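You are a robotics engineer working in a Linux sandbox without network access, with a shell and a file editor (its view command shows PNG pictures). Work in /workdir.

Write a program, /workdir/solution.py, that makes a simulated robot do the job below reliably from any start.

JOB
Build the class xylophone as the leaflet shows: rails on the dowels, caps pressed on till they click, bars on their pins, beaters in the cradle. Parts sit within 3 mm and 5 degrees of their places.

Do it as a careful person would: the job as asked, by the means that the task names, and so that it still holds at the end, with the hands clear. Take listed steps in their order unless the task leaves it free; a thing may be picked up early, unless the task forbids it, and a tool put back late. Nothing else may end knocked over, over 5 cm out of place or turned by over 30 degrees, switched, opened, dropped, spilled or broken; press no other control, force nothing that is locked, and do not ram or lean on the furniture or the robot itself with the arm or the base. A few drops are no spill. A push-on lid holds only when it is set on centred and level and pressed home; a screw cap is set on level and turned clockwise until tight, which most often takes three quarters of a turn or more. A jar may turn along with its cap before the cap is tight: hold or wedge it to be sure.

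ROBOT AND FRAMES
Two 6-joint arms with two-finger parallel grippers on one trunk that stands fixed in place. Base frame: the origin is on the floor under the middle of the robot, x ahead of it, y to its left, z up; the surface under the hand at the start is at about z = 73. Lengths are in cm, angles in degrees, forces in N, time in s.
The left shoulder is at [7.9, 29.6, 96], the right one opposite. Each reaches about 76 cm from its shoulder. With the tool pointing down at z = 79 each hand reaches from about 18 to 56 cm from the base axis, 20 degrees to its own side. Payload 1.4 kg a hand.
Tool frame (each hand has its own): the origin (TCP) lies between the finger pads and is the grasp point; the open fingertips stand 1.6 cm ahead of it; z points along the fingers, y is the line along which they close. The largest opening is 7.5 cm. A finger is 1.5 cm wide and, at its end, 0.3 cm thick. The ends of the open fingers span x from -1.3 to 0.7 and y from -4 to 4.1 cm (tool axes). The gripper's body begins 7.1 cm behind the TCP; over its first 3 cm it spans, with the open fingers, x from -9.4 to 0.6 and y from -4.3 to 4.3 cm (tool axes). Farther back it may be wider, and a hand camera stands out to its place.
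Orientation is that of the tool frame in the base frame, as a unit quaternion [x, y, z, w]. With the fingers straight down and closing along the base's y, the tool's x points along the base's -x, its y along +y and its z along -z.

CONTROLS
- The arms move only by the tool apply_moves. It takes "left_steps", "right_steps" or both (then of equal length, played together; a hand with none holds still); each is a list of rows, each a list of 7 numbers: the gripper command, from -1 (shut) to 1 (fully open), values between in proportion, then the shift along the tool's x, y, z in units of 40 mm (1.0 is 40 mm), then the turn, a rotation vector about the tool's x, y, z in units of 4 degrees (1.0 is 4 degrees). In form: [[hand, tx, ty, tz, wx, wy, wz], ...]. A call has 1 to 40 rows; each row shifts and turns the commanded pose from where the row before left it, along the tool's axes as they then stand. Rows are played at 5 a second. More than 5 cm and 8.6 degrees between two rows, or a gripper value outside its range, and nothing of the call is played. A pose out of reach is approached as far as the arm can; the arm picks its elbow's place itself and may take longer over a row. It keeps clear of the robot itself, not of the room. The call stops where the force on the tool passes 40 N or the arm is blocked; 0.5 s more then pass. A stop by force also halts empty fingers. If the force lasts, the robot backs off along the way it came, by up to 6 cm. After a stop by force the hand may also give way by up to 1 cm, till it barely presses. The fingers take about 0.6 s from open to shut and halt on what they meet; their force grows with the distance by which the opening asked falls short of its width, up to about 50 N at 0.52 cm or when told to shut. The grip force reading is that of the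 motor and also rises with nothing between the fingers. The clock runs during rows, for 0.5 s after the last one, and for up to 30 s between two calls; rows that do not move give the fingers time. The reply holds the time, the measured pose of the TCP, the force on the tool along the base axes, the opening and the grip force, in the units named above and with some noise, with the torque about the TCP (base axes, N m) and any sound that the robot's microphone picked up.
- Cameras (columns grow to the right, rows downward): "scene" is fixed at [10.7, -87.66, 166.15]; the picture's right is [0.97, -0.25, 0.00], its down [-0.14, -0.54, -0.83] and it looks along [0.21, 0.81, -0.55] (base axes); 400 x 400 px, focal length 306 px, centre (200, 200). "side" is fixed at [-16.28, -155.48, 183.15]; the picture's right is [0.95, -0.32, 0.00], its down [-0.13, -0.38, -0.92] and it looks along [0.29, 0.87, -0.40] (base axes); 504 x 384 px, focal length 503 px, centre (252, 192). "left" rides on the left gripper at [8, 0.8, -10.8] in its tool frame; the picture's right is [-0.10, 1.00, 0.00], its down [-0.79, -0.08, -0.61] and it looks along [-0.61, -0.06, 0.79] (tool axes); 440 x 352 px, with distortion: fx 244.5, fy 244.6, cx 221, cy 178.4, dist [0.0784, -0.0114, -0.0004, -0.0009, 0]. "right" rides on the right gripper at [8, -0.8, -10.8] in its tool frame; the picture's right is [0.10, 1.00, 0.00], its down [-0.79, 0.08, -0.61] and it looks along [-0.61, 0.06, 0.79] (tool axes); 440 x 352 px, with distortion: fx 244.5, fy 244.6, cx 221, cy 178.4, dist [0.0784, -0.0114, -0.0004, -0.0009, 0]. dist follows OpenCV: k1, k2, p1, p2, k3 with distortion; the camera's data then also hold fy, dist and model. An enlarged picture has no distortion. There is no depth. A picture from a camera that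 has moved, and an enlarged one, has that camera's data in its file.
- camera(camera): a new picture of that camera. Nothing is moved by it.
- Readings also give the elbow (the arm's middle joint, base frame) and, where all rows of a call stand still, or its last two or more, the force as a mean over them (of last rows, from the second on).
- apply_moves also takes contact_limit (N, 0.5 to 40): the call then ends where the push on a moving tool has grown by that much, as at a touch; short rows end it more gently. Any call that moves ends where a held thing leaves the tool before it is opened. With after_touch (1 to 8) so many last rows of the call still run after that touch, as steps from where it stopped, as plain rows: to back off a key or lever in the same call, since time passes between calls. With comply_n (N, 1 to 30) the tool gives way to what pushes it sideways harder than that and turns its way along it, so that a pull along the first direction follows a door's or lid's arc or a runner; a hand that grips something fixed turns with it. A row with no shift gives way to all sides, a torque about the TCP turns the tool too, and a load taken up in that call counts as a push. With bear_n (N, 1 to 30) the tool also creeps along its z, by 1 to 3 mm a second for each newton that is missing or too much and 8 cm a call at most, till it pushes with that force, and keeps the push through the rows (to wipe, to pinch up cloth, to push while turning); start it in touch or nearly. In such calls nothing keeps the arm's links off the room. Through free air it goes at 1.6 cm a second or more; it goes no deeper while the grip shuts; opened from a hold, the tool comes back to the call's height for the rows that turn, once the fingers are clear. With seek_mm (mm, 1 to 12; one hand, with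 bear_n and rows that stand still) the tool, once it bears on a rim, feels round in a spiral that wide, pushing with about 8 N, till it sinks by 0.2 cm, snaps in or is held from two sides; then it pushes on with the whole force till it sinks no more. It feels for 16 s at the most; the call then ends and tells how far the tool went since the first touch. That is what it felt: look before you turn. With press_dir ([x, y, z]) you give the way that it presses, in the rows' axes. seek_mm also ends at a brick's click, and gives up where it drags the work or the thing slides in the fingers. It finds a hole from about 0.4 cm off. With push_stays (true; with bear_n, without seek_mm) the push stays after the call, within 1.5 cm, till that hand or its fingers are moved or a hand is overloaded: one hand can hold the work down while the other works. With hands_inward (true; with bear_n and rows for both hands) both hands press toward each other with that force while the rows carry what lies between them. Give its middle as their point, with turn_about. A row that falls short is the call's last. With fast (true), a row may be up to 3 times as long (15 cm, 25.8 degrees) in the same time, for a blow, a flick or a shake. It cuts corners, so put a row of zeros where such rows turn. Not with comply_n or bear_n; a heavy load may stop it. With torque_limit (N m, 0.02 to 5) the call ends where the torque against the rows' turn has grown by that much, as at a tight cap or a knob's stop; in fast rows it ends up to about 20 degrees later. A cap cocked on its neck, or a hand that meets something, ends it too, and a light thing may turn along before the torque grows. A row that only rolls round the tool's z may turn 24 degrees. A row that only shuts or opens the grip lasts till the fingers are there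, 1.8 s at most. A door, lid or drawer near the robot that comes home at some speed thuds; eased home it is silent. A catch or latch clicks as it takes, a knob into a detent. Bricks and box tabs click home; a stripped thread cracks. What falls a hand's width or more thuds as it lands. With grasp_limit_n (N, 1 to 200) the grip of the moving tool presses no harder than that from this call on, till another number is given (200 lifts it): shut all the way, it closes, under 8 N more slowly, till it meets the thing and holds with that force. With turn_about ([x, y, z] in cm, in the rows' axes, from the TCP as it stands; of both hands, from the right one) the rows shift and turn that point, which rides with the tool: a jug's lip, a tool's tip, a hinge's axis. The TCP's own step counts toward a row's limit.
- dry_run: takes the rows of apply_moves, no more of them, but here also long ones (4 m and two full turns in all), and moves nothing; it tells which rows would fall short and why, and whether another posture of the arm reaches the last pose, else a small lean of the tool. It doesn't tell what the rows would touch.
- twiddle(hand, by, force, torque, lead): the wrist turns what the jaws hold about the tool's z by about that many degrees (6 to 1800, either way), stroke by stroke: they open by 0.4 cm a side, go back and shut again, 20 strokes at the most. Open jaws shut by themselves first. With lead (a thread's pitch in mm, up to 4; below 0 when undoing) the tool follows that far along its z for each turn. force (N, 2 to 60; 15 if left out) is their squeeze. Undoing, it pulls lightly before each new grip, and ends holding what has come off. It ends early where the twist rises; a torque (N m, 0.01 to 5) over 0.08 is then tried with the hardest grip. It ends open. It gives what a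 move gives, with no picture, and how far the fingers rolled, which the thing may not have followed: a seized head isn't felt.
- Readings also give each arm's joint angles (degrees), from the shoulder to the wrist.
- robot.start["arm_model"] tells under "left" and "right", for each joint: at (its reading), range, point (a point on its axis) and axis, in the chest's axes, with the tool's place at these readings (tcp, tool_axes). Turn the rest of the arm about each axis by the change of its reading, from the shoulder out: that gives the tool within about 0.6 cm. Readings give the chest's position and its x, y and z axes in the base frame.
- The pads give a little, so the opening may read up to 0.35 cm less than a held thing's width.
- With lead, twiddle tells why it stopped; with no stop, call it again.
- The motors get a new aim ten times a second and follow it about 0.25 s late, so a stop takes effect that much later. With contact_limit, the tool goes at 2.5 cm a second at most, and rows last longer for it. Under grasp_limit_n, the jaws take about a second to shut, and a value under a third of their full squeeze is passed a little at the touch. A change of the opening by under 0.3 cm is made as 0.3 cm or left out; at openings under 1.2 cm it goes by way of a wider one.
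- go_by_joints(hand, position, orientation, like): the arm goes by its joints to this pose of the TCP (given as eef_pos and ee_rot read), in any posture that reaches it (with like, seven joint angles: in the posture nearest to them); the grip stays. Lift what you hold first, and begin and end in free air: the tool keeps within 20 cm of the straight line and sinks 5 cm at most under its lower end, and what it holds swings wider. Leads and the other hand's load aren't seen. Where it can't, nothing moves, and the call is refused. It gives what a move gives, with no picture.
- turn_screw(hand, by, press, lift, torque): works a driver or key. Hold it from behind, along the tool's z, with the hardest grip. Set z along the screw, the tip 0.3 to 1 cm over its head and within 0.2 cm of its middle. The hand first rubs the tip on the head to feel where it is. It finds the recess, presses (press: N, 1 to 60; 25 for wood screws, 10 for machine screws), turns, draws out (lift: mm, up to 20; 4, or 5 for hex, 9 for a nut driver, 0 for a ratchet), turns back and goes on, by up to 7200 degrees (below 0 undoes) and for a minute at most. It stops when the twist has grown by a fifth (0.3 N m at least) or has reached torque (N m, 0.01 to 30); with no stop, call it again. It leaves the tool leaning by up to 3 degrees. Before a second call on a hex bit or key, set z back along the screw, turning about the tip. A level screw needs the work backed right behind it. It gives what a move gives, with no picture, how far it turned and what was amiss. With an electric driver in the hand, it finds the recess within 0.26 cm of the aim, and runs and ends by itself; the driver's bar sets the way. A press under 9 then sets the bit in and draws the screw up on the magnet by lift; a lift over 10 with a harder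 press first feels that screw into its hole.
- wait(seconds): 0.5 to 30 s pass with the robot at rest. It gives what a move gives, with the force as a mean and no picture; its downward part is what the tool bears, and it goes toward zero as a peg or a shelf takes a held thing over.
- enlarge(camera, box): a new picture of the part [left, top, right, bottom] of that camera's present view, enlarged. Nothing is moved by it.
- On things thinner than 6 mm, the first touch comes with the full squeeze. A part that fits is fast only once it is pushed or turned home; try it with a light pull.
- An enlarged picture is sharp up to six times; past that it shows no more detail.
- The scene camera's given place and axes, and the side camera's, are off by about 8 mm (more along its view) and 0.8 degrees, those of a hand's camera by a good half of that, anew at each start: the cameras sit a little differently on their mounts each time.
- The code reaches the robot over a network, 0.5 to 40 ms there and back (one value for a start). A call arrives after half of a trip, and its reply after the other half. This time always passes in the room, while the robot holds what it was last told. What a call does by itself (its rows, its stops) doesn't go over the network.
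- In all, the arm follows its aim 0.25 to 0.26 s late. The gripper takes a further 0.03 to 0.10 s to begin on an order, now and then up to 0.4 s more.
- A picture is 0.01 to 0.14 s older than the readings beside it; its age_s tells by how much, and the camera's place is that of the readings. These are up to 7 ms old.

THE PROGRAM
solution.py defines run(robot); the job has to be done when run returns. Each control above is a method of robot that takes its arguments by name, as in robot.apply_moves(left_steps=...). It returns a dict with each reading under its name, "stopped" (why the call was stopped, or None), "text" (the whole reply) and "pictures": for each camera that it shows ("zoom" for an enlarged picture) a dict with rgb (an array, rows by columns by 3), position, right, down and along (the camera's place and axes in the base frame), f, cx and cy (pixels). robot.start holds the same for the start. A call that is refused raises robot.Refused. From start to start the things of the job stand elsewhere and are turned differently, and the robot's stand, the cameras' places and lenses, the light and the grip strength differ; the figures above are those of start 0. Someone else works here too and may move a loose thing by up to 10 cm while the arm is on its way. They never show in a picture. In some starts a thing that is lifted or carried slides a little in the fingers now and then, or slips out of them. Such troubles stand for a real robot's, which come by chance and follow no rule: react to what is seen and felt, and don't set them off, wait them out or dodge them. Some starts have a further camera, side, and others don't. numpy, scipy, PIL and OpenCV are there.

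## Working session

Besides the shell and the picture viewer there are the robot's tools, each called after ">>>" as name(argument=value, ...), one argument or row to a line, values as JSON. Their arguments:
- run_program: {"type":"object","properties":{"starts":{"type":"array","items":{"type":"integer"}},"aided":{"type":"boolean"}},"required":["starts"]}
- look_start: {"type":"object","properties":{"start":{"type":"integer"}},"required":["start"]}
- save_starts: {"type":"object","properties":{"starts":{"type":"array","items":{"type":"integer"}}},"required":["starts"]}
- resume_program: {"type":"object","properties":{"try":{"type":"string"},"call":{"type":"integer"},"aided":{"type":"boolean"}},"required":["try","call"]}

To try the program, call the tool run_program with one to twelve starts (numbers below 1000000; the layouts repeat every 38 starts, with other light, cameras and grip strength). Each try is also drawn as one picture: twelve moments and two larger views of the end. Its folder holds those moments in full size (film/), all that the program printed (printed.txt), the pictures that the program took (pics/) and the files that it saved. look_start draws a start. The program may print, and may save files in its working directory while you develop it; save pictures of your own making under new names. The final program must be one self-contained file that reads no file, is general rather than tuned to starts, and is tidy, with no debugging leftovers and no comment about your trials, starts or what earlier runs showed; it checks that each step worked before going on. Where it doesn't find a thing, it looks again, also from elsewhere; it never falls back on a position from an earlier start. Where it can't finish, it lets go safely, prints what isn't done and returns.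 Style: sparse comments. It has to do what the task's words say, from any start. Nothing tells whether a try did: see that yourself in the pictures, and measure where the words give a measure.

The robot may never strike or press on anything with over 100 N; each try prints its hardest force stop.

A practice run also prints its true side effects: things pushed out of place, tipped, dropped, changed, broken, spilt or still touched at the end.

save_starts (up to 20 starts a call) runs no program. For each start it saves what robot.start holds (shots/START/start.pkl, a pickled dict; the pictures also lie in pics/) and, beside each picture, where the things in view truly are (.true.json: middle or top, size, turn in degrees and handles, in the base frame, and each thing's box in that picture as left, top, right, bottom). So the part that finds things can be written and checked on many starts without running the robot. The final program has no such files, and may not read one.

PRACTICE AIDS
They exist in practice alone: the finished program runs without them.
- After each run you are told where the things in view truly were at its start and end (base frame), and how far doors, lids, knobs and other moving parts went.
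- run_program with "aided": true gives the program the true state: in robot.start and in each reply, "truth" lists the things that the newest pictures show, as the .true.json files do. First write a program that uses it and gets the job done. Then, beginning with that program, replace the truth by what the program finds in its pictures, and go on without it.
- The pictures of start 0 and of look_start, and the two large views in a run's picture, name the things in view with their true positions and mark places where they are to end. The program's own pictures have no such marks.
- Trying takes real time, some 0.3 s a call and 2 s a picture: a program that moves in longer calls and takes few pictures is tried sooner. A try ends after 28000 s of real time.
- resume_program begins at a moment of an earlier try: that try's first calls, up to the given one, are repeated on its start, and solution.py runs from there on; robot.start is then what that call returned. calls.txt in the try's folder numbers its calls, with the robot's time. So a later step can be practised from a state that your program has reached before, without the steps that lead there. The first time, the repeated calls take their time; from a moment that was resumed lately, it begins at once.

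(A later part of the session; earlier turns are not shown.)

```bash
cd /workdir && cat src/g_eyes.py
```

```text
# ---------------------------------------------------------------- looking

class Eyes:
    """Keeps the arms' calibrations and the parts' poses up to date from the hands' cameras.

    vain lists the kinds of parts and the spots at which one seemed to lie, but didn't from close by.
    """

    def __init__(self, kit):
        self.kit, self.vain = kit, []

    def disprove(self, part):
        if part.T is not None:
            part.lose()
        self.vain.append((part.kind, part.last))

    def hand(self, arm, T, held=True):
        scene = [(hand_shade(round(arm.gap, 1)), T), ([PLATE], T @ inv(arm.T) @ arm.cal.base(arm.cal.x))]
        return scene + [(arm.holds.shape, T @ inv(arm.grip))] if held and arm.holds else scene

    def find_camera(self, arm):
        """Finds how the camera sits on the hand, from the open fingertips in its picture."""
        gap, here = round(arm.gap, 1), np.eye(4)
        pic = arm.photo(apply(arm.T, Z * 0.5), 2.4)
        match = Match([pic], arm.mount, [(fingertips(gap), here)], [], arm.mount[:3, 3], spread(0.45, 0.4),
                      [(hand_shade(gap, False), here)])
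        return match.share, inv(match.moved(here)) @ arm.mount

    def find_box(self, arm):
        """Looks for the box's brown from above and calibrates the arm roughly by it; tells whether it is seen."""
        pic, camera = arm.photo(), arm.T @ arm.eye
        x, y = np.mgrid[10:90:0.5, -60:60:0.5]
        P = apply(inv(camera), np.dstack([x, y, np.full_like(x, TABLE + 3.5)]))
        uv, free = pic.project(P), render(pic, camera, self.hand(arm, arm.T))[0] != "hand"
        free = ndimage.minimum_filter(free, 15).astype(np.float32)
        seen = pic.inside(uv) & (P[..., 2] > 5) & (sample(free, uv) > 0.5)
        light, red, yellow = np.moveaxis(sample(pic.tones, uv), -1, 0)
        bright = seen & (light >= np.percentile(light[seen], 70))
        light, red, yellow = (a - np.median(a[bright]) for a in (light, red, yellow))
        brown = (light < -0.3) & (red > 0.12) & (red < 0.75) & (yellow > 0)
        evidence = np.where(brown, 1, np.where(light < -0.3, -0.3, -1)).astype(np.float32) * seen
        best, grid = (300, None), np.dstack([*np.mgrid[-22:22.1:0.5, -22:22.1:0.5], np.zeros((89, 89))])
        for yaw in np.arange(-30, 31, 5) * DEG:
            outside = (np.abs(grid @ rot(Z * yaw))[..., :2] - (10.8, 16.75)).max(-1)
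            kernel = np.where(outside < 0, 1, -0.7 * (outside < 2.5)).astype(np.float32)
            score = cv2.filter2D(evidence, -1, kernel, borderType=cv2.BORDER_CONSTANT) / 4 - 60 * abs(yaw)
            k = np.unravel_index(score.argmax(), score.shape)
            if score[k] > best[0]:
                best = score[k], flat(x[k], y[k], TABLE + BOARD_THICKNESS, yaw)
        box = best[1]
        if box is None:
            return False
        if self.kit.T is None:
            self.kit.T = pose(box[:3, 3])
        H = np.eye(6)
        H[:3, 3:] = np.cross(box[:3, 3] - arm.T[:3, 3], np.eye(3))
        H = H[[0, 1, 5]] / np.array([[1.5], [1.5], [5 * DEG]])
        arm.cal.learn(arm.q, self.kit.T @ inv(box) @ arm.T, H.T @ H)
        return self.find_arm(arm, [pic])

    def find_arm(self, arm, pics):
        """Finds where the tool truly is, from the box, the board and the fitted parts in its pictures.

        The farther that is from where it should be, the more edges have to speak for it.
        """
        best = None
        for extra in (spread(0.08, 0.2), spread(0.6, 2)):
            T, cov = arm.T, 2 * arm.cal.doubt(arm.q) + extra
            for _ in range(3):
                match = Match(pics, T @ arm.eye, self.kit.landmarks(), self.hand(arm, T), T[:3, 3], cov,
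                              self.kit.others(arm.holds))
                T, cov = inv(match.moved(np.eye(4))) @ T, spread(0.3, 1)
                if np.linalg.norm(match.shift * (1, 1, 1, 20, 20, 20)) < 0.6 or match.count < 80:
                    break
            needed = min(25 + 4 * arm.cal.surprise(arm.q, T, match.info), 130)
            if match.share > 0.5 and match.count > needed and (not best or match.count > 1.15 * best[0]):
                best = match.count, T, match.info
                if match.share > 0.7:
                    break
        if best:
            arm.cal.learn(arm.q, *best[1:])
        return bool(best)

    def look(self, arm, point=None, zoom=2.5):
        arm.settle()
        pics = [arm.photo()] + ([] if point is None else [arm.photo(point, zoom)])
        self.find_arm(arm, pics)
        return pics

    def match(self, arm, pics, part, T, cov):
        """The part's pose near T that suits the pictures best, and the share of its outline seen there."""
        held = part is arm.holds
        others = self.kit.landmarks() + self.kit.others(part, arm.holds) + self.hand(arm, arm.T, not held)
        pivot = apply(arm.T, Z * PAD) if held else apply(T, part.mark)
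        match = Match(pics, arm.T @ arm.eye, [(part.shape, T)], others, pivot, cov)
        if part.rolls is not None:
            axis = T[:3, :3] @ part.rolls
            match.shift[3:] -= (match.shift[3:] @ axis) * axis
        return match.moved(T), match.share * (match.count >= 10)

    def patches(self, arm, pic, part):
        """Patches of the part's colour that nothing known explains, each as points just over the ground there."""
        camera = arm.T @ arm.eye
        expected, ground = render(pic, camera, self.kit.obstacles(part) + self.hand(arm, arm.T))
        rays = pic.rays(np.indices(pic.size).T.astype(float)) @ camera[:3, :3].T
        reach = (ground + 0.8 - camera[2, 3]) / np.minimum(rays[..., 2], -0.01)
        size, mask = np.maximum(reach, 1) * (rays @ camera[:3, 2]) / pic.f, likeness(pic, expected, part.colour)
        free = ~ndimage.binary_dilation(np.isin(expected, part.shades + ["hand"]), iterations=3)
        if part.kind == "cap":
            mask = blobs(pic.rgb, 0.85 / size) & free
        else:
            mask = ndimage.binary_closing((mask > 0) & free, iterations=2)
        if part.kind == "rail":
            table = ndimage.binary_erosion(expected == "table", iterations=3)
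            mask |= (likeness(pic, expected, "wood") > 0) & table & free
        elif part.kind != "cap":
            inside = ndimage.distance_transform_edt(ndimage.binary_fill_holes(mask)) * size
            core = inside > (0.7 if part.kind == "beater" else 0.35)
            mask &= ndimage.distance_transform_edt(~core) * size < 0.8 if core.any() else False
        labels, count = ndimage.label(mask)
        for pixels in sorted((labels == k + 1 for k in range(count)), key=lambda pixels: -pixels.sum()):
            level = np.percentile(np.where(expected == "paper", self.kit.T[2, 3], ground)[pixels], 80) + 0.8
            P = camera[:3, 3] + rays[pixels] * (level - camera[2, 3]) / rays[pixels][:, 2:]
            grounded = np.isin(expected[pixels], ("", "paper")).mean() < 0.5
            if len(P) > 3 and grounded and max(16, self.kit.T[0, 3] - 28) < P[:, 0].mean() < 85:
                yield P

    def hunt(self, arm, pic, part, P):
        """Poses at which the part would show as the patch P, the likeliest first. Each stance breeds its own."""
        middle, (variances, axes), length = P.mean(0), np.linalg.eigh(np.cov(P[:, :2].T)), part.patch[0]
        across, along = np.sqrt(12 * np.maximum(variances, 0))
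        if across > 1.5 * part.patch[1] + 1 or along > 1.3 * length + 1 or along < 0.25 * length * (part.kind != "cap"):
            return []
        camera, rng = arm.T @ arm.eye, np.random.default_rng(0)
        contour = Contour(pic, camera, part, self.kit.obstacles(part) + self.hand(arm, arm.T))
        relief = Relief(self.kit.obstacles(part))
        sight, tips = middle - camera[:3, 3], np.array([tip for _, tip in part.stances])
        starts = flat(*middle, np.arctan2(axes[1, 1], axes[0, 1])) @ np.array([T for T, _ in part.stances])
        scale = np.c_[np.tile((0.3 + max(length - along, 0) / 2.5, 0.3, 1.5), (len(tips), 1)), tips * DEG][:, None]
        genes, groups = rng.normal(size=(len(tips), 400, 6)), np.arange(len(tips))[:, None]
        for size in 0.35 * 0.8 ** np.arange(12):
            d = (genes * scale).reshape(-1, 6)
            poses = np.repeat(starts, genes.shape[1], 0)
            poses[:, :3, 3] += d[:, :2] @ np.c_[axes[:, ::-1].T, (0, 0)] + d[:, 2:3] * unit(sight)
            turns, tilts = Rotation.from_euler("z", d[:, 5:]), Rotation.from_euler("xy", d[:, 3:5])
            poses[:, :3, :3] = turns.as_matrix() @ poses[:, :3, :3] @ tilts.as_matrix()
            poses = poses @ pose(-part.mark)
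            scores = contour.scores(poses, round(max(max(0.7 * size, 0.04) * pic.f / np.linalg.norm(sight), 1)))
            scores -= part.unsteady(relief, poses)
            order = np.argsort(-scores.reshape(len(tips), -1))[:, :12]
            best, picks = genes[groups, order], rng.integers(12, size=(3, 130))
            mixed = best[:, picks[0] // 2] + 0.6 * (best[:, picks[1]] - best[:, picks[2]])
            genes = np.hstack([best, mixed + 0.5 * size * rng.normal(size=mixed.shape)])
        found = poses.reshape(len(tips), -1, 4, 4)[groups, order][:, 0]
        best = scores.reshape(len(tips), -1).max(1) + 0.04 * ~tips[:, :2].any(1)
        order = [k for k in np.argsort(-best)[:3] if best[k] > best.max() - 0.08]
        least = max(best.max() - 0.25, 0.25)
        return [(part.unrolled(found[k]), best[k]) for k in dict.fromkeys([0] + order) if best[k] > least]

    def faced(self, arm, pics, part, T):
        """T, or for a bar T turned over: as its letters or their lack show, else as it was thought to lie."""
        if part.kind not in BARS:
            return T
        if part.T is not None and T[:3, 2] @ part.T[:3, 2] < -0.5:
            T = part.about(T, X * np.pi)
        back, prints = inv(arm.T @ arm.eye), []
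        toward = unit(inv(back @ T)[:3, 3] - part.mark)[2]
        scene = [(solids, back @ P) for solids, P in self.kit.obstacles(part) + self.hand(arm, arm.T)]
        letter = np.c_[np.mgrid[-0.62:0.62:9j, -0.62:0.62:9j].reshape(2, -1).T, np.full(81, BAR_TOP * (toward > 0))]
        for end in (1, -1) * bool(abs(toward) > 0.3):
            P = apply(back @ T, letter + X * end * (part.patch[0] / 2 - 1.35))
            if (cast(scene, unit(P))[0] > np.linalg.norm(P, axis=1) - 0.3).all():
                for pic in [pic for pic in pics if pic.inside(pic.project(P), 2).all()][-1:]:
                    seen = np.log(sample(pic.rgb, pic.project(P)[None])[0] + 14.0)
                    contrast = np.ptp(np.percentile(seen, (10, 90), 0), axis=0).max()
                    prints.append(contrast * (1.5 if part.kind == "pink" else 1))
        wrong = prints and (max(prints) < 0.26 if toward > 0 else max(prints) > 0.42)
        return part.about(T, X * np.pi) if wrong else T

    def filled(self, arm, pic, part, T, reach):
        """For each pixel that should show the part's colour when it is at T, whether that colour is within reach."""
        camera, scene = arm.T @ arm.eye, self.kit.obstacles(part) + self.hand(arm, arm.T)
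        expected, heights = render(pic, camera, scene + [(part.shape, T)])
        own = np.isin(expected, part.shades) & (heights > render(pic, camera, scene)[1])
        own &= ~ndimage.binary_dilation(expected == "hand", iterations=6)
        return ndimage.maximum_filter(likeness(pic, expected, part.colour), 2 * reach + 1)[own] > 0.3

    def plausible(self, arm, pic, part, T):
        """Whether most of the part, at T, is in the picture and clear of the hand, and a bar's colour fills it.

        A red bar on its edge may just as well be the felt of a rail that is still missing.
        """
        if part.kind == "red" and abs(T[2, 2]) < 0.9 and any(p.T is None for p in self.kit.parts if p.kind == "rail"):
            return False
        back = inv(arm.T @ arm.eye)
        P, hand = apply(back @ T, part.cloud), [(solids, back @ H) for solids, H in self.hand(arm, arm.T)]
        if np.mean(pic.inside(pic.project(P)) & (cast(hand, unit(P))[0] > np.linalg.norm(P, axis=1))) < 0.5:
            return False
        fill = self.filled(arm, pic, part, T, 1) if part.kind in BARS else [1]
        return sum(fill) > 0.75 * len(fill)

    def detect(self, arm, pics, part):
        """The part's likeliest pose anywhere in the first picture, and how well it is seen there."""
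        best, most, eye = (None, 0), 0, (arm.T @ arm.eye)[:3, 3]
        patches = list(itertools.islice(self.patches(arm, pics[0], part), 4))
        if part.T is not None:
            patches.sort(key=lambda P: np.linalg.norm(P.mean(0) - apply(part.T, part.mark)))
        for P in patches:
            for T in self.kit.rests(part, P.mean(0)):
                close = [pics[0], arm.photo(apply(T, part.mark), 4.5)]
                found, share = self.match(arm, close, part, T, spread((0.5, 0.2, 0.1), 0.3))
                if share > 0.65:
                    return found, 1
            close = [arm.photo(P.mean(0), 4.5)] if part.kind == "cap" else pics
            doubt = sum(0.15 for kind, spot in self.vain if kind == part.kind and np.linalg.norm(spot - P.mean(0)) < 2)
            for rough, score in self.hunt(arm, close[0], part, P):
                for T in self.kit.likely(part, rough, eye):
                    found, share = self.match(arm, close, part, T, part.doubt(T))
                    share -= doubt
                    worth = share + (2 if part.kind == "cap" else 0.5) * score + 0.18 * part.level(T)
                    if worth > most and self.plausible(arm, pics[0], part, found):
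                        sure = share + 0.15 if part.kind == "cap" else max(share, 0.45 * share + 0.55 * score)
                        best, most = (self.faced(arm, close, part, found), sure), worth
            if best[1] > 0.8:
                break
        return best

    def gone(self, arm, pic, part):
        """Whether the picture plainly shows the part's spot, with neither its colour nor its outline."""
        camera, mark = arm.T @ arm.eye, apply(part.T, part.mark)
        if not pic.inside(pic.project(apply(inv(camera), mark)), 10) or unit(mark - camera[:3, 3])[2] > -0.6:
            return False
        fill = self.filled(arm, pic, part, part.T, 3)
        if len(fill) < 100 or fill.mean() > 0.4:
            return False
        return self.match(arm, [pic], part, part.T, part.doubt(part.T))[1] < 0.5

    def scan(self, arm, pics, least=0.78):
        """Forgets the loose parts that have gone from their spots, and looks for all whose poses are unknown."""
        parts, absent = [p for p in self.kit.parts if not p.fitted and p is not arm.holds], set()
        for part in parts:
            if part.T is not None and self.gone(arm, pics[0], part):
                part.lose()
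        for part in parts:
            if part.T is None and part.kind not in absent:
                T, sure = self.detect(arm, pics, part)
                if sure > least:
                    part.T = T
                else:
                    part.hint = max(part.hint, (sure, T), key=lambda hint: hint[0])
                    absent.add(part.kind)

    def see_lying(self, arm, part, around=False):
        """Looks at a part where it is thought to lie, and with around at the others too; tells whether it is seen."""
        pics = self.look(arm, apply(part.T, part.mark))
        T, share = self.match(arm, pics, part, part.T, part.doubt(part.T))
        if share < 0.75 or around and not part.upright(T):
            other, sure = self.detect(arm, pics, part)
            near = sure and np.linalg.norm(apply(other, part.cloud) - apply(T, part.mark), axis=1).min() < 1.6
            if sure > min(max(share + 0.1, 0.65), 0.8) and (near or share < 0.55):
                T, share = other, sure
        elif around:
            T = self.faced(arm, pics, part, T)
        if share > 0.5:
            part.T = min(T @ part.turns, key=lambda T: np.linalg.norm(diff(T, part.T)[3:]))
        if around:
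            self.scan(arm, pics)
        return share > 0.5 and part.T is not None

    def see_held(self, arm, target):
        """Looks at how the part sits between the fingers, and at its target; tells whether it is held."""
        part, point = arm.holds, apply(arm.T, Z * PAD)
        if part.kind == "rail":
            point = min(apply(target, part.keys + Z * 2), key=lambda key: np.linalg.norm(key - point))
        pics, held = self.look(arm, point), arm.T @ inv(arm.grip)
        T, share = self.match(arm, pics, part, held, spread((0.08, 0.06, 0.08), (0.7, 1.2, 0.7), arm.T))
        if share < 0.8:
            slide = spread((0.6, 0.1, 0.6), (2, 12, 2), arm.T)
            other, better = self.match(arm, pics, part, self.match(arm, pics, part, held, slide)[0], 0.2 * slide)
            if better > share + (0.3 if part.kind == "beater" else 0.1):
                T, share = other, better
        if share > 0.5:
            arm.grip = inv(T) @ arm.T
        return share > 0.5
```

```bash
cd /workdir && cat src/c_vision.py
```

```text
# ---------------------------------------------------------------- matching shapes to pictures

def tone(rgb):
    """Brightness and two colour ratios as logarithms: their steps across an edge don't depend on the light."""
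    r, g, b = np.moveaxis(np.log(np.asarray(rgb, np.float32) + 14), -1, 0)
    return np.stack([0.25 * (r + g) + 0.12 * b, r - g, 0.7 * (g - b)], -1)


class Picture:
    def __init__(self, data):
        self.rgb, self.f = data["rgb"], data["f"]
        self.centre = np.array([data["cx"], data["cy"]]) - 0.5
        self.size = np.array(self.rgb.shape[1::-1])
        self.read = pose(data["position"], np.array([data["right"], data["down"], data["along"]]).T)
        self.tones = tone(self.rgb)

    def project(self, P):
        """Pixels of points given in the camera's axes."""
        return self.f * P[..., :2] / np.maximum(P[..., 2:], 1e-3) + self.centre

    def rays(self, uv):
        xy = (uv - self.centre) / self.f
        return unit(np.concatenate([xy, np.ones_like(xy[..., :1])], -1))

    def inside(self, uv, margin=0):
        return ((uv >= margin) & (uv <= self.size - 1 - margin)).all(-1)


def sample(image, uv):
    uv = uv.astype(np.float32)
    return cv2.remap(image, uv[..., 0], uv[..., 1], cv2.INTER_LINEAR, borderMode=cv2.BORDER_REPLICATE)


def cast(scene, rays):
    """Where rays from the origin first meet the scene, a list of (solids, pose): distances and the solids' numbers."""
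    depth, which, k = np.full(len(rays), np.inf), np.full(len(rays), -1), 0
    for solids, T in scene:
        origin, d = inv(T)[:3, 3], rays @ T[:3, :3]
        for s in solids:
            c = s.middle - origin
            near = np.flatnonzero((d @ c) ** 2 > c @ c - s.radius ** 2)
            if len(near):
                slope, height = d[near] @ s.planes[:, :3].T, s.planes[:, :3] @ origin + s.planes[:, 3]
                t = -height / np.where(np.abs(slope) < 1e-9, 1e-9, slope)
                enter = np.where(slope < -1e-9, t, -np.inf).max(1)
                hit = (enter > 0) & (enter < np.where(slope < -1e-9, np.inf, t).min(1)) & (enter < depth[near])
                depth[near[hit]], which[near[hit]] = enter[hit], k
            k += 1
    return depth, which


def outline(pic, group, others, spacing):
    """Visible edge points of the group (poses in the camera's axes), with normals and the tone step expected there.

    The step is zero on faint edges, which only the shading shows.
    """
    rows = []
    for solids, T in group:
        E = np.vstack([s.edges for s in solids]) @ T[:3, :3].T
        rows.append(E + np.outer([1, 0, 0, 0], T[:3, 3]))
    E = np.vstack(rows)
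    facing = np.einsum("nij,nj->ni", E[:, 2:], unit(E[:, 0]))
    sharp = (E[:, 2] * E[:, 3]).sum(1) < 0.5
    crease = sharp & (facing < -0.15).all(1)
    uv = pic.project(E[:, 0])
    keep = (facing < 0).any(1) & (sharp | (facing >= 0).any(1))
    keep &= (E[:, 0, 2] > 2) & pic.inside(uv, 4)
    E, uv, crease = E[keep], uv[keep], crease[keep]
    along = pic.project(E[:, 0] + E[:, 1]) - uv
    length = np.linalg.norm(along, axis=1)
    keep = np.diff(np.floor(np.cumsum(np.minimum(length, spacing)) / spacing), prepend=0) > 0
    P, uv, crease, normal = E[keep, 0], uv[keep], crease[keep], unit(along[keep]) @ [[0, 1], [-1, 0]]
    scene = group + others
    solids = [s for body, _ in scene for s in body]
    depth, which = (a.reshape(2, -1) for a in cast(scene, pic.rays(np.vstack([uv + 0.4 * normal, uv - 0.4 * normal]))))
    depth = np.minimum(depth, 1e3)
    tones = tone([s.rgb for s in solids] + [COLOURS["table"]])
    hand = np.array([s.colour == "hand" for s in solids] + [False])
    step = tones[which[0]] - tones[which[1]]
    clear = np.linalg.norm(step, axis=1) > 0.3
    keep = (np.abs(depth.min(0) - np.linalg.norm(P, axis=1)) < 0.1 + 3 * P[:, 2] / pic.f) & ~hand[which].any(0)
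    keep &= (which < sum(len(body) for body, _ in group)).any(0)
    keep &= clear | (np.abs(depth[0] - depth[1]) > 0.6) | (crease & (which[0] == which[1]))
    return P[keep], normal[keep], (step * clear[:, None])[keep]


def edge_steps(image, uv, normal, reach, stride):
    """The image's change across each edge point, at offsets along its normal."""
    offsets = np.arange(-reach - 1, reach + 2) * stride
    image = cv2.GaussianBlur(image.astype(np.float32), (0, 0), 0.8 * stride)
    line = uv[:, None] + normal[:, None] * offsets[:, None]
    side = normal[:, None] @ [[0, 1], [-1, 0]] * 1.2 * stride
    profile = (sample(image, line - side) + sample(image, line) + sample(image, line + side)) / 3
    return profile[:, 2:] - profile[:, :-2]


def edge_scores(pic, uv, normal, step, reach, stride):
    """How well the picture shows the expected step, at offsets along each normal."""
    seen = edge_steps(pic.tones, uv, normal, reach, stride)
    size, expected = np.linalg.norm(seen, axis=-1), np.linalg.norm(step, axis=1)[:, None]
    good = np.einsum("nkc,nc->nk", seen, unit(step))
    odd = np.sqrt(np.maximum(size ** 2 - good ** 2, 0))
    plain = np.maximum(good - 0.4 * odd, 0) / (0.2 + 0.35 * expected)
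    return np.where(expected > 0, plain, 0.35 * np.tanh(size / 0.13))


def edge_places(pic, uv, normal, reach, stride):
    """For each offset, where the steepest change of colour next to it lies, to a fraction of a step."""
    size = np.linalg.norm(edge_steps(pic.rgb, uv, normal, reach + 2, stride), axis=-1)
    a, b, c = size[:, :-2], size[:, 1:-1], size[:, 2:]
    exact = np.arange(-reach - 1, reach + 2) + np.clip(0.5 * (a - c) / np.minimum(a - 2 * b + c, -1e-6), -0.6, 0.6)
    best = np.argmax([b[:, :-2], b[:, 1:-1], b[:, 2:]], 0) + np.arange(2 * reach + 1)
    return np.take_along_axis(exact, best, 1)


def lever(pic, P, normal, R, pivot):
    """Pixels along the normals per shift and turn about the pivot; R and pivot as the camera sees them."""
    g = np.c_[normal, -(normal * P[:, :2]).sum(1) / P[:, 2]] * (pic.f / P[:, 2:])
    return np.c_[g @ R, np.cross(P - pivot, g) @ R]


def nearest_edges(scores, places, expected, width):
    """Offset and score of the best peak near the expected offset, all in steps."""
    inner, places = scores[:, 1:-1], places[:, 1:-1]
    peaks = np.minimum(inner, 0.8) * (inner >= scores[:, :-2]) * (inner > scores[:, 2:])
    best = np.arange(len(peaks)), (peaks / (1 + ((places - expected[:, None]) / width) ** 2)).argmax(1)
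    return places[best], peaks[best]


class Match:
    """Moves a group of bodies rigidly about a pivot till its edges lie on those in the pictures.

    shift is the result, as for nudged; info is what the pictures alone tell about it;
    share is the part of the expected edge that was seen, and count the number of points on it.
    """

    def __init__(self, pics, camera, group, others, pivot, cov, carried=()):
        self.pics, self.view, self.group, self.others = pics, inv(camera), group, others
        self.pivot, self.carried, self.cov = pose(pivot), carried, cov
        self.shift, self.info, self.share, self.count = np.zeros(6), np.zeros((6, 6)), 0.0, 0
        if self.search():
            for reach, stride in ((8, 2), (7, 1), (5, 1)):
                self.refine(reach, stride)

    def moved(self, T):
        return nudged(self.pivot, self.shift) @ inv(self.pivot) @ T

    def edges(self, spacing):
        group = [(s, self.view @ self.moved(T)) for s, T in self.group]
        others = [(s, self.view @ T) for s, T in self.others]
        others += [(s, self.view @ self.moved(T)) for s, T in self.carried]
        pivot = apply(self.view, self.pivot[:3, 3] + self.shift[:3])
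        for pic in self.pics:
            P, normal, step = outline(pic, group, others, spacing)
            if len(P):
                yield pic, P, normal, step, lever(pic, P, normal, self.view[:3, :3], pivot)

    def search(self):
        """Draws shifts from the prior, in narrowing rounds, and keeps the one that most edges agree with."""
        tables, levers, reach = [], [], 30
        for pic, P, normal, step, J in self.edges(7):
            play = np.sqrt(np.einsum("ni,ij,nj->n", J, self.cov, J))
            stride = np.clip(3 * np.percentile(play, 80) / reach, 1, 6)
            tables.append(np.minimum(edge_scores(pic, pic.project(P), normal, step, reach, stride), 0.7))
            levers.append(J / stride)
        if sum(map(len, tables)) < 8:
            return False
        thin = slice(None, None, 1 + sum(map(len, tables)) // 400)
        table, J = np.vstack(tables)[thin], np.vstack(levers)[thin]
        rng, root, rows = np.random.default_rng(0), np.linalg.cholesky(self.cov), np.arange(len(table))
        A, draws = (J @ root).astype(np.float32), rng.normal(size=(3000, 6))
        for size, blur in ((0.35, 3.0), (0.18, 2.0), (0.09, 1.2), (0.04, 0.8), (0, 0.6)):
            soft = ndimage.gaussian_filter1d(ndimage.maximum_filter1d(table, 1 + 2 * int(blur), axis=1), blur, axis=1)
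            soft[:, [0, -1]] = 0.05
            at = np.clip(np.rint(draws.astype(np.float32) @ A.T).astype(int) + reach, 0, 2 * reach)
            best = draws[np.argsort(0.002 * (draws ** 2).sum(1) - soft[rows, at].mean(1))[:20]]
            draws = np.vstack([best, np.repeat(best, 50, 0) + size * rng.normal(size=(1000, 6))])
        self.shift = root @ best[0]
        return True

    def refine(self, reach, stride):
        found = list(self.edges(4))
        if not found:
            self.info, self.share, self.count = np.zeros((6, 6)), 0.0, 0
            return
        scores = np.vstack([edge_scores(pic, pic.project(P), n, step, reach, stride) for pic, P, n, step, _ in found])
        places = np.vstack([edge_places(pic, pic.project(P), n, reach, stride) for pic, P, n, *_ in found])
        J = np.vstack([f[4] for f in found]) / stride
        blur = np.concatenate([np.hypot(0.6 * stride, 0.012 * pic.f / P[:, 2]) for pic, P, *_ in found]) / stride
        prior, d = np.linalg.inv(self.cov), np.zeros(6)
        for width in (4, 3, 2, 1.5, 1.5, 1.2):
            at, score = nearest_edges(scores, places, J @ d, width * blur[:, None] + 1)
            miss = (at - J @ d) / blur
            weight = np.clip(score / 0.4 - 0.25, 0, 1) / (1 + (miss / width) ** 2) ** 2 / blur ** 2 / 4
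            self.info = J.T @ (weight[:, None] * J)
            d = np.linalg.solve(self.info + prior, J.T @ (weight * at) - prior @ self.shift)
        self.shift = np.r_[self.shift[:3] + d[:3], rotvec(rot(d[3:]) @ rot(self.shift[3:]))]
        seen = (score > 0.15) & (np.abs(miss) < 2)
        worth = np.where(np.concatenate([f[3].any(1) for f in found]), 1, 0.3)
        self.share, self.count = seen @ worth / worth.sum(), seen @ worth


def render(pic, camera, scene):
    """For each pixel, coarsely, the name of the colour that the scene shows there and that surface's height."""
    v, u = np.mgrid[1.5:pic.size[1]:4, 1.5:pic.size[0]:4]
    rays = pic.rays(np.c_[u.ravel(), v.ravel()])
    depth, which = cast([(solids, inv(camera) @ T) for solids, T in scene], rays)
    names = np.array([s.colour for solids, _ in scene for s in solids] + [""])[which]
    heights = apply(camera, rays * np.minimum(depth, 1e3)[:, None])[:, 2]
    rows, columns = np.minimum(np.indices(pic.size[::-1]) // 4, np.reshape(u.shape, (2, 1, 1)) - 1)
    return [a.reshape(u.shape)[rows, columns] for a in (names, heights)]


def likeness(pic, expected, colour):
    """How much each pixel has of a colour, once the cast that shows on the expected wood or table is taken off."""
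    ground = "wood" if (expected == "wood").mean() > 0.04 else "table"
    gain = COLOURS[ground] / np.maximum(np.median(pic.rgb[expected == ground], 0), 20) if ground in expected else 1
    rgb = cv2.GaussianBlur(pic.rgb * gain, (0, 0), 0.6).astype(np.float32)
    if colour == "black":
        light = np.maximum(rgb[..., 0] - 0.3 * rgb[..., 2], 0.6 * rgb[..., 1:].max(-1)) + 14
        return 1 - light / cv2.GaussianBlur(light, (0, 0), pic.f / 25)
    hue, saturation, value = np.moveaxis(cv2.cvtColor(rgb / 255, cv2.COLOR_RGB2HSV), -1, 0)
    low, high, dullest, darkest = HUES[colour]
    return np.float32(((hue - low) % 360 < high - low) & (saturation > dullest) & (value > darkest))


def blobs(rgb, radii):
    """Where the picture is darker within the radius (given for each pixel) than nearly all around."""
    light = np.log(np.maximum(rgb[..., 0], 0.8 * rgb[..., 1:].max(-1)) + 14.0) - 0.4 * np.log(rgb[..., 2] + 14.0)
    found = np.zeros(light.shape, bool)
    for radius in 4 * 1.3 ** np.arange(9):
        soft = cv2.GaussianBlur(light, (0, 0), 0.3 * radius)
        offsets = [1.7 * radius * rot(Z * a * DEG)[0, :2] for a in range(0, 360, 30)]
        ring = [ndimage.shift(soft, offset, order=0, mode="nearest") for offset in offsets]
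        disc = cv2.dilate(soft, cv2.getStructuringElement(cv2.MORPH_ELLIPSE, (2 * int(0.45 * radius) + 1,) * 2))
        found |= (np.sort(ring, 0)[:4].mean(0) - disc > 0.22) & (np.abs(np.log(radii / radius)) < 0.2)
    return found


class Contour:
    """Tells for many poses of a part at once how well its outline and its holes' rims lie on edges of the picture."""

    def __init__(self, pic, camera, part, scene):
        expected, self.heights = render(pic, camera, scene)
        self.pic, self.camera, self.hand = pic, camera, expected == "hand"
        self.image, self.slopes = np.dstack([likeness(pic, expected, part.colour), pic.tones]), {}
        solids = [s for s in part.shape if s.colour != "brass"]
        owners = np.repeat(np.arange(len(solids)), [len(s.edges) for s in solids])
        thin = np.random.default_rng(0).permutation(len(owners))[:300 if part.rolls is None else 500]
        self.edges, self.mark = np.vstack([s.edges for s in solids])[thin], part.mark
        owners = [solids[k] for k in owners[thin]]
        self.wooden = np.array([s.colour == "wood" for s in owners])
        self.holes = np.array([s.high[2] - s.low[2] < 0.1 for s in owners])
        self.faces = np.array([np.sign(s.middle[2] - part.mark[2]) * (s.high[2] - s.low[2] < 0.5) for s in owners])
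        self.weights = np.where((np.abs(unit(self.edges[:, 1])[:, 0]) > 0.99) & (part.kind != "cap"), 0.4, 1)

    def slope(self, blur):
        if blur not in self.slopes:
            soft = cv2.GaussianBlur(self.image, (0, 0), blur) * 2.5 * blur
            self.slopes[blur] = np.stack(np.gradient(soft, axis=(1, 0)), -1)
        return self.slopes[blur]

    def scores(self, poses, blur):
        seen = inv(self.camera) @ poses
        eyes, (points, tangents, *faces) = inv(seen)[:, :3, 3], np.moveaxis(self.edges, 1, 0)
        first, second = (eyes @ face.T > (points * face).sum(1) for face in faces)
        n, k = np.nonzero((first != second) & ((eyes[:, 2:] - points[:, 2]) * self.faces >= 0))
        P, along, out = np.einsum("kij,kej->eki", seen[n, :3, :3], np.stack([points, tangents, sum(faces)], 1)[k])
        P = P + seen[n, :3, 3]
        normal = np.cross(P, along)
        normal = normal[:, :2] * np.sign((normal * out).sum(1, keepdims=True))
        uv = self.pic.project(P)
        columns, rows = np.clip(np.rint(uv).astype(int), 0, self.pic.size - 1).T
        step = np.einsum("kcj,kj->kc", self.slope(blur)[rows, columns], unit(normal))
        faint = 0.35 * (np.tanh(np.linalg.norm(step[:, 1:], axis=1) / 0.13) - np.tanh(step[:, 1] / 0.1))
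        value = np.where(self.wooden[k], faint, np.tanh(-step[:, 0] / 0.4))
        value = np.where(self.holes[k], np.tanh(step[:, 1] / 0.2) - 0.3, value)
        covered = self.hand[rows, columns] | (self.heights[rows, columns] > apply(self.camera, P)[:, 2] + 0.8)
        value = np.where(covered | ~self.pic.inside(uv, 2), 0.35 * ~self.holes[k], value)
        length = np.linalg.norm(normal, axis=1) * self.weights[k]
        total = np.bincount(n, length * ~self.holes[k], len(poses))
        return np.bincount(n, value * length, len(poses)) / np.maximum(total, 1e-6)
```

```bash
cd /workdir && cat dev/t7.py; echo ------; cat dev/build.py; echo ------; ls dev; ls runs | tail -20
```

```text
from replay import *
r=Run('033_start472');e,a,_=r.at(115,False);mount=inv(fk(-1,a.q))@r.pic(115).read;held=a.holds,a.grip
e2,a,_=r.at(53,False);kit=e.kit
for p,p2 in zip(kit.parts,r.at(94,False)[0].kit.parts): p.T=p2.T
d='/workdir/runs/032_start472/';old=Run.__new__(Run);calls=[int(l.split()[0]) for l in open(d+'calls.txt') if 'enlarge' in l]
old.files=dict(zip(calls,sorted(glob.glob(d+'pics/*_zoom.png'),key=lambda f:int(os.path.basename(f).split('_')[0]))))
_M=Match
class Match(_M):
    def __init__(s,*k): _M.__init__(s,*k);globals()['last']=s
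import replay;replay.Match=Match;Eyes.find_arm.__globals__['Match']=Match
for c in [c for c in calls if 54<c<235]:
    p=old.pic(c);j=json.load(open(old.files[c][:-3]+'json'))
    if p.f>300 or abs(np.linalg.norm(p.f-r.pic(115-1).f))>1e-3: continue
    pics=[p]+([old.pic(c+1)] if c+1 in old.files and 500<old.pic(c+1).f<700 else [])
    q=ik(-1,p.read@inv(mount))
    if not np.isfinite(q).all() or p.read[1,3]>5: continue
    a.cal.follow(a.q,q);a.q=q;a.gap=7.5 if c<128 else 4.6 if c<145 else 3.42
    if c>145: a.holds,a.grip=held
    T=a.T;ok=e.find_arm(a,pics)
    print(c,len(pics),ok,'%.2f/%d'%(last.share,last.count),diff(a.T,T)[:3],diff(a.T,T)[3:]/DEG,'read',p.read[:3,3],apply(inv(kit.T),(a.T@inv(a.grip))[:3,3]) if a.holds else '')
print([r.pic(c).read[:3,3] for c in (109,115,124)])
------
import sys,glob
src=''.join(open(f).read() for f in sorted(glob.glob('/workdir/src/*.py')))
for t in sys.argv[1:]: src+='\n\n'+open('/workdir/dev/%s.py'%t).read()
compile(src,'solution.py','exec')
open('/workdir/solution.py','w').write(src);print(len(src.splitlines()),'lines')
------
base0.py
base1.py
build.py
dbg.py
drop.py
drop0.py
drops.py
e.py
ed.py
fake.py
geom.py
kin.py
lg.sh
load.py
mock.py
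mont.py
pic.py
plot.py
rep.py
replay.py
sv.py
t1.py
t10.py
t11.py
t12.py
t13.py
t14.py
t15.py
t16.py
t17.py
t18.py
t19.py
t2.py
t20.py
t21.py
t22.py
t23.py
t24.py
t25.py
t26.py
t27.py
t28.py
t29.py
t3.py
t30.py
t31.py
t32.py
t33.py
t34.py
t4.py
t40.py
t41.py
t42.py
t43.py
t44.py
t45.py
t46.py
t47.py
t48.py
t49.py
t5.py
t50.py
t51.py
t52.py
t53.py
t54.py
t55.py
t56.py
t6.py
t7.py
t8.py
t9.py
truth.py
util.py
views.py
x1.py
x2.py
x3.py
x4.py
x5.py
x6.py
x7.py
031_start409
031_start418
031_start419
031_start425
031_start431
031_start437
031_start445
032_start442
032_start458
032_start459
032_start460
032_start462
032_start464
032_start466
032_start468
032_start470
032_start472
032_start474
032_start479
033_start472
```

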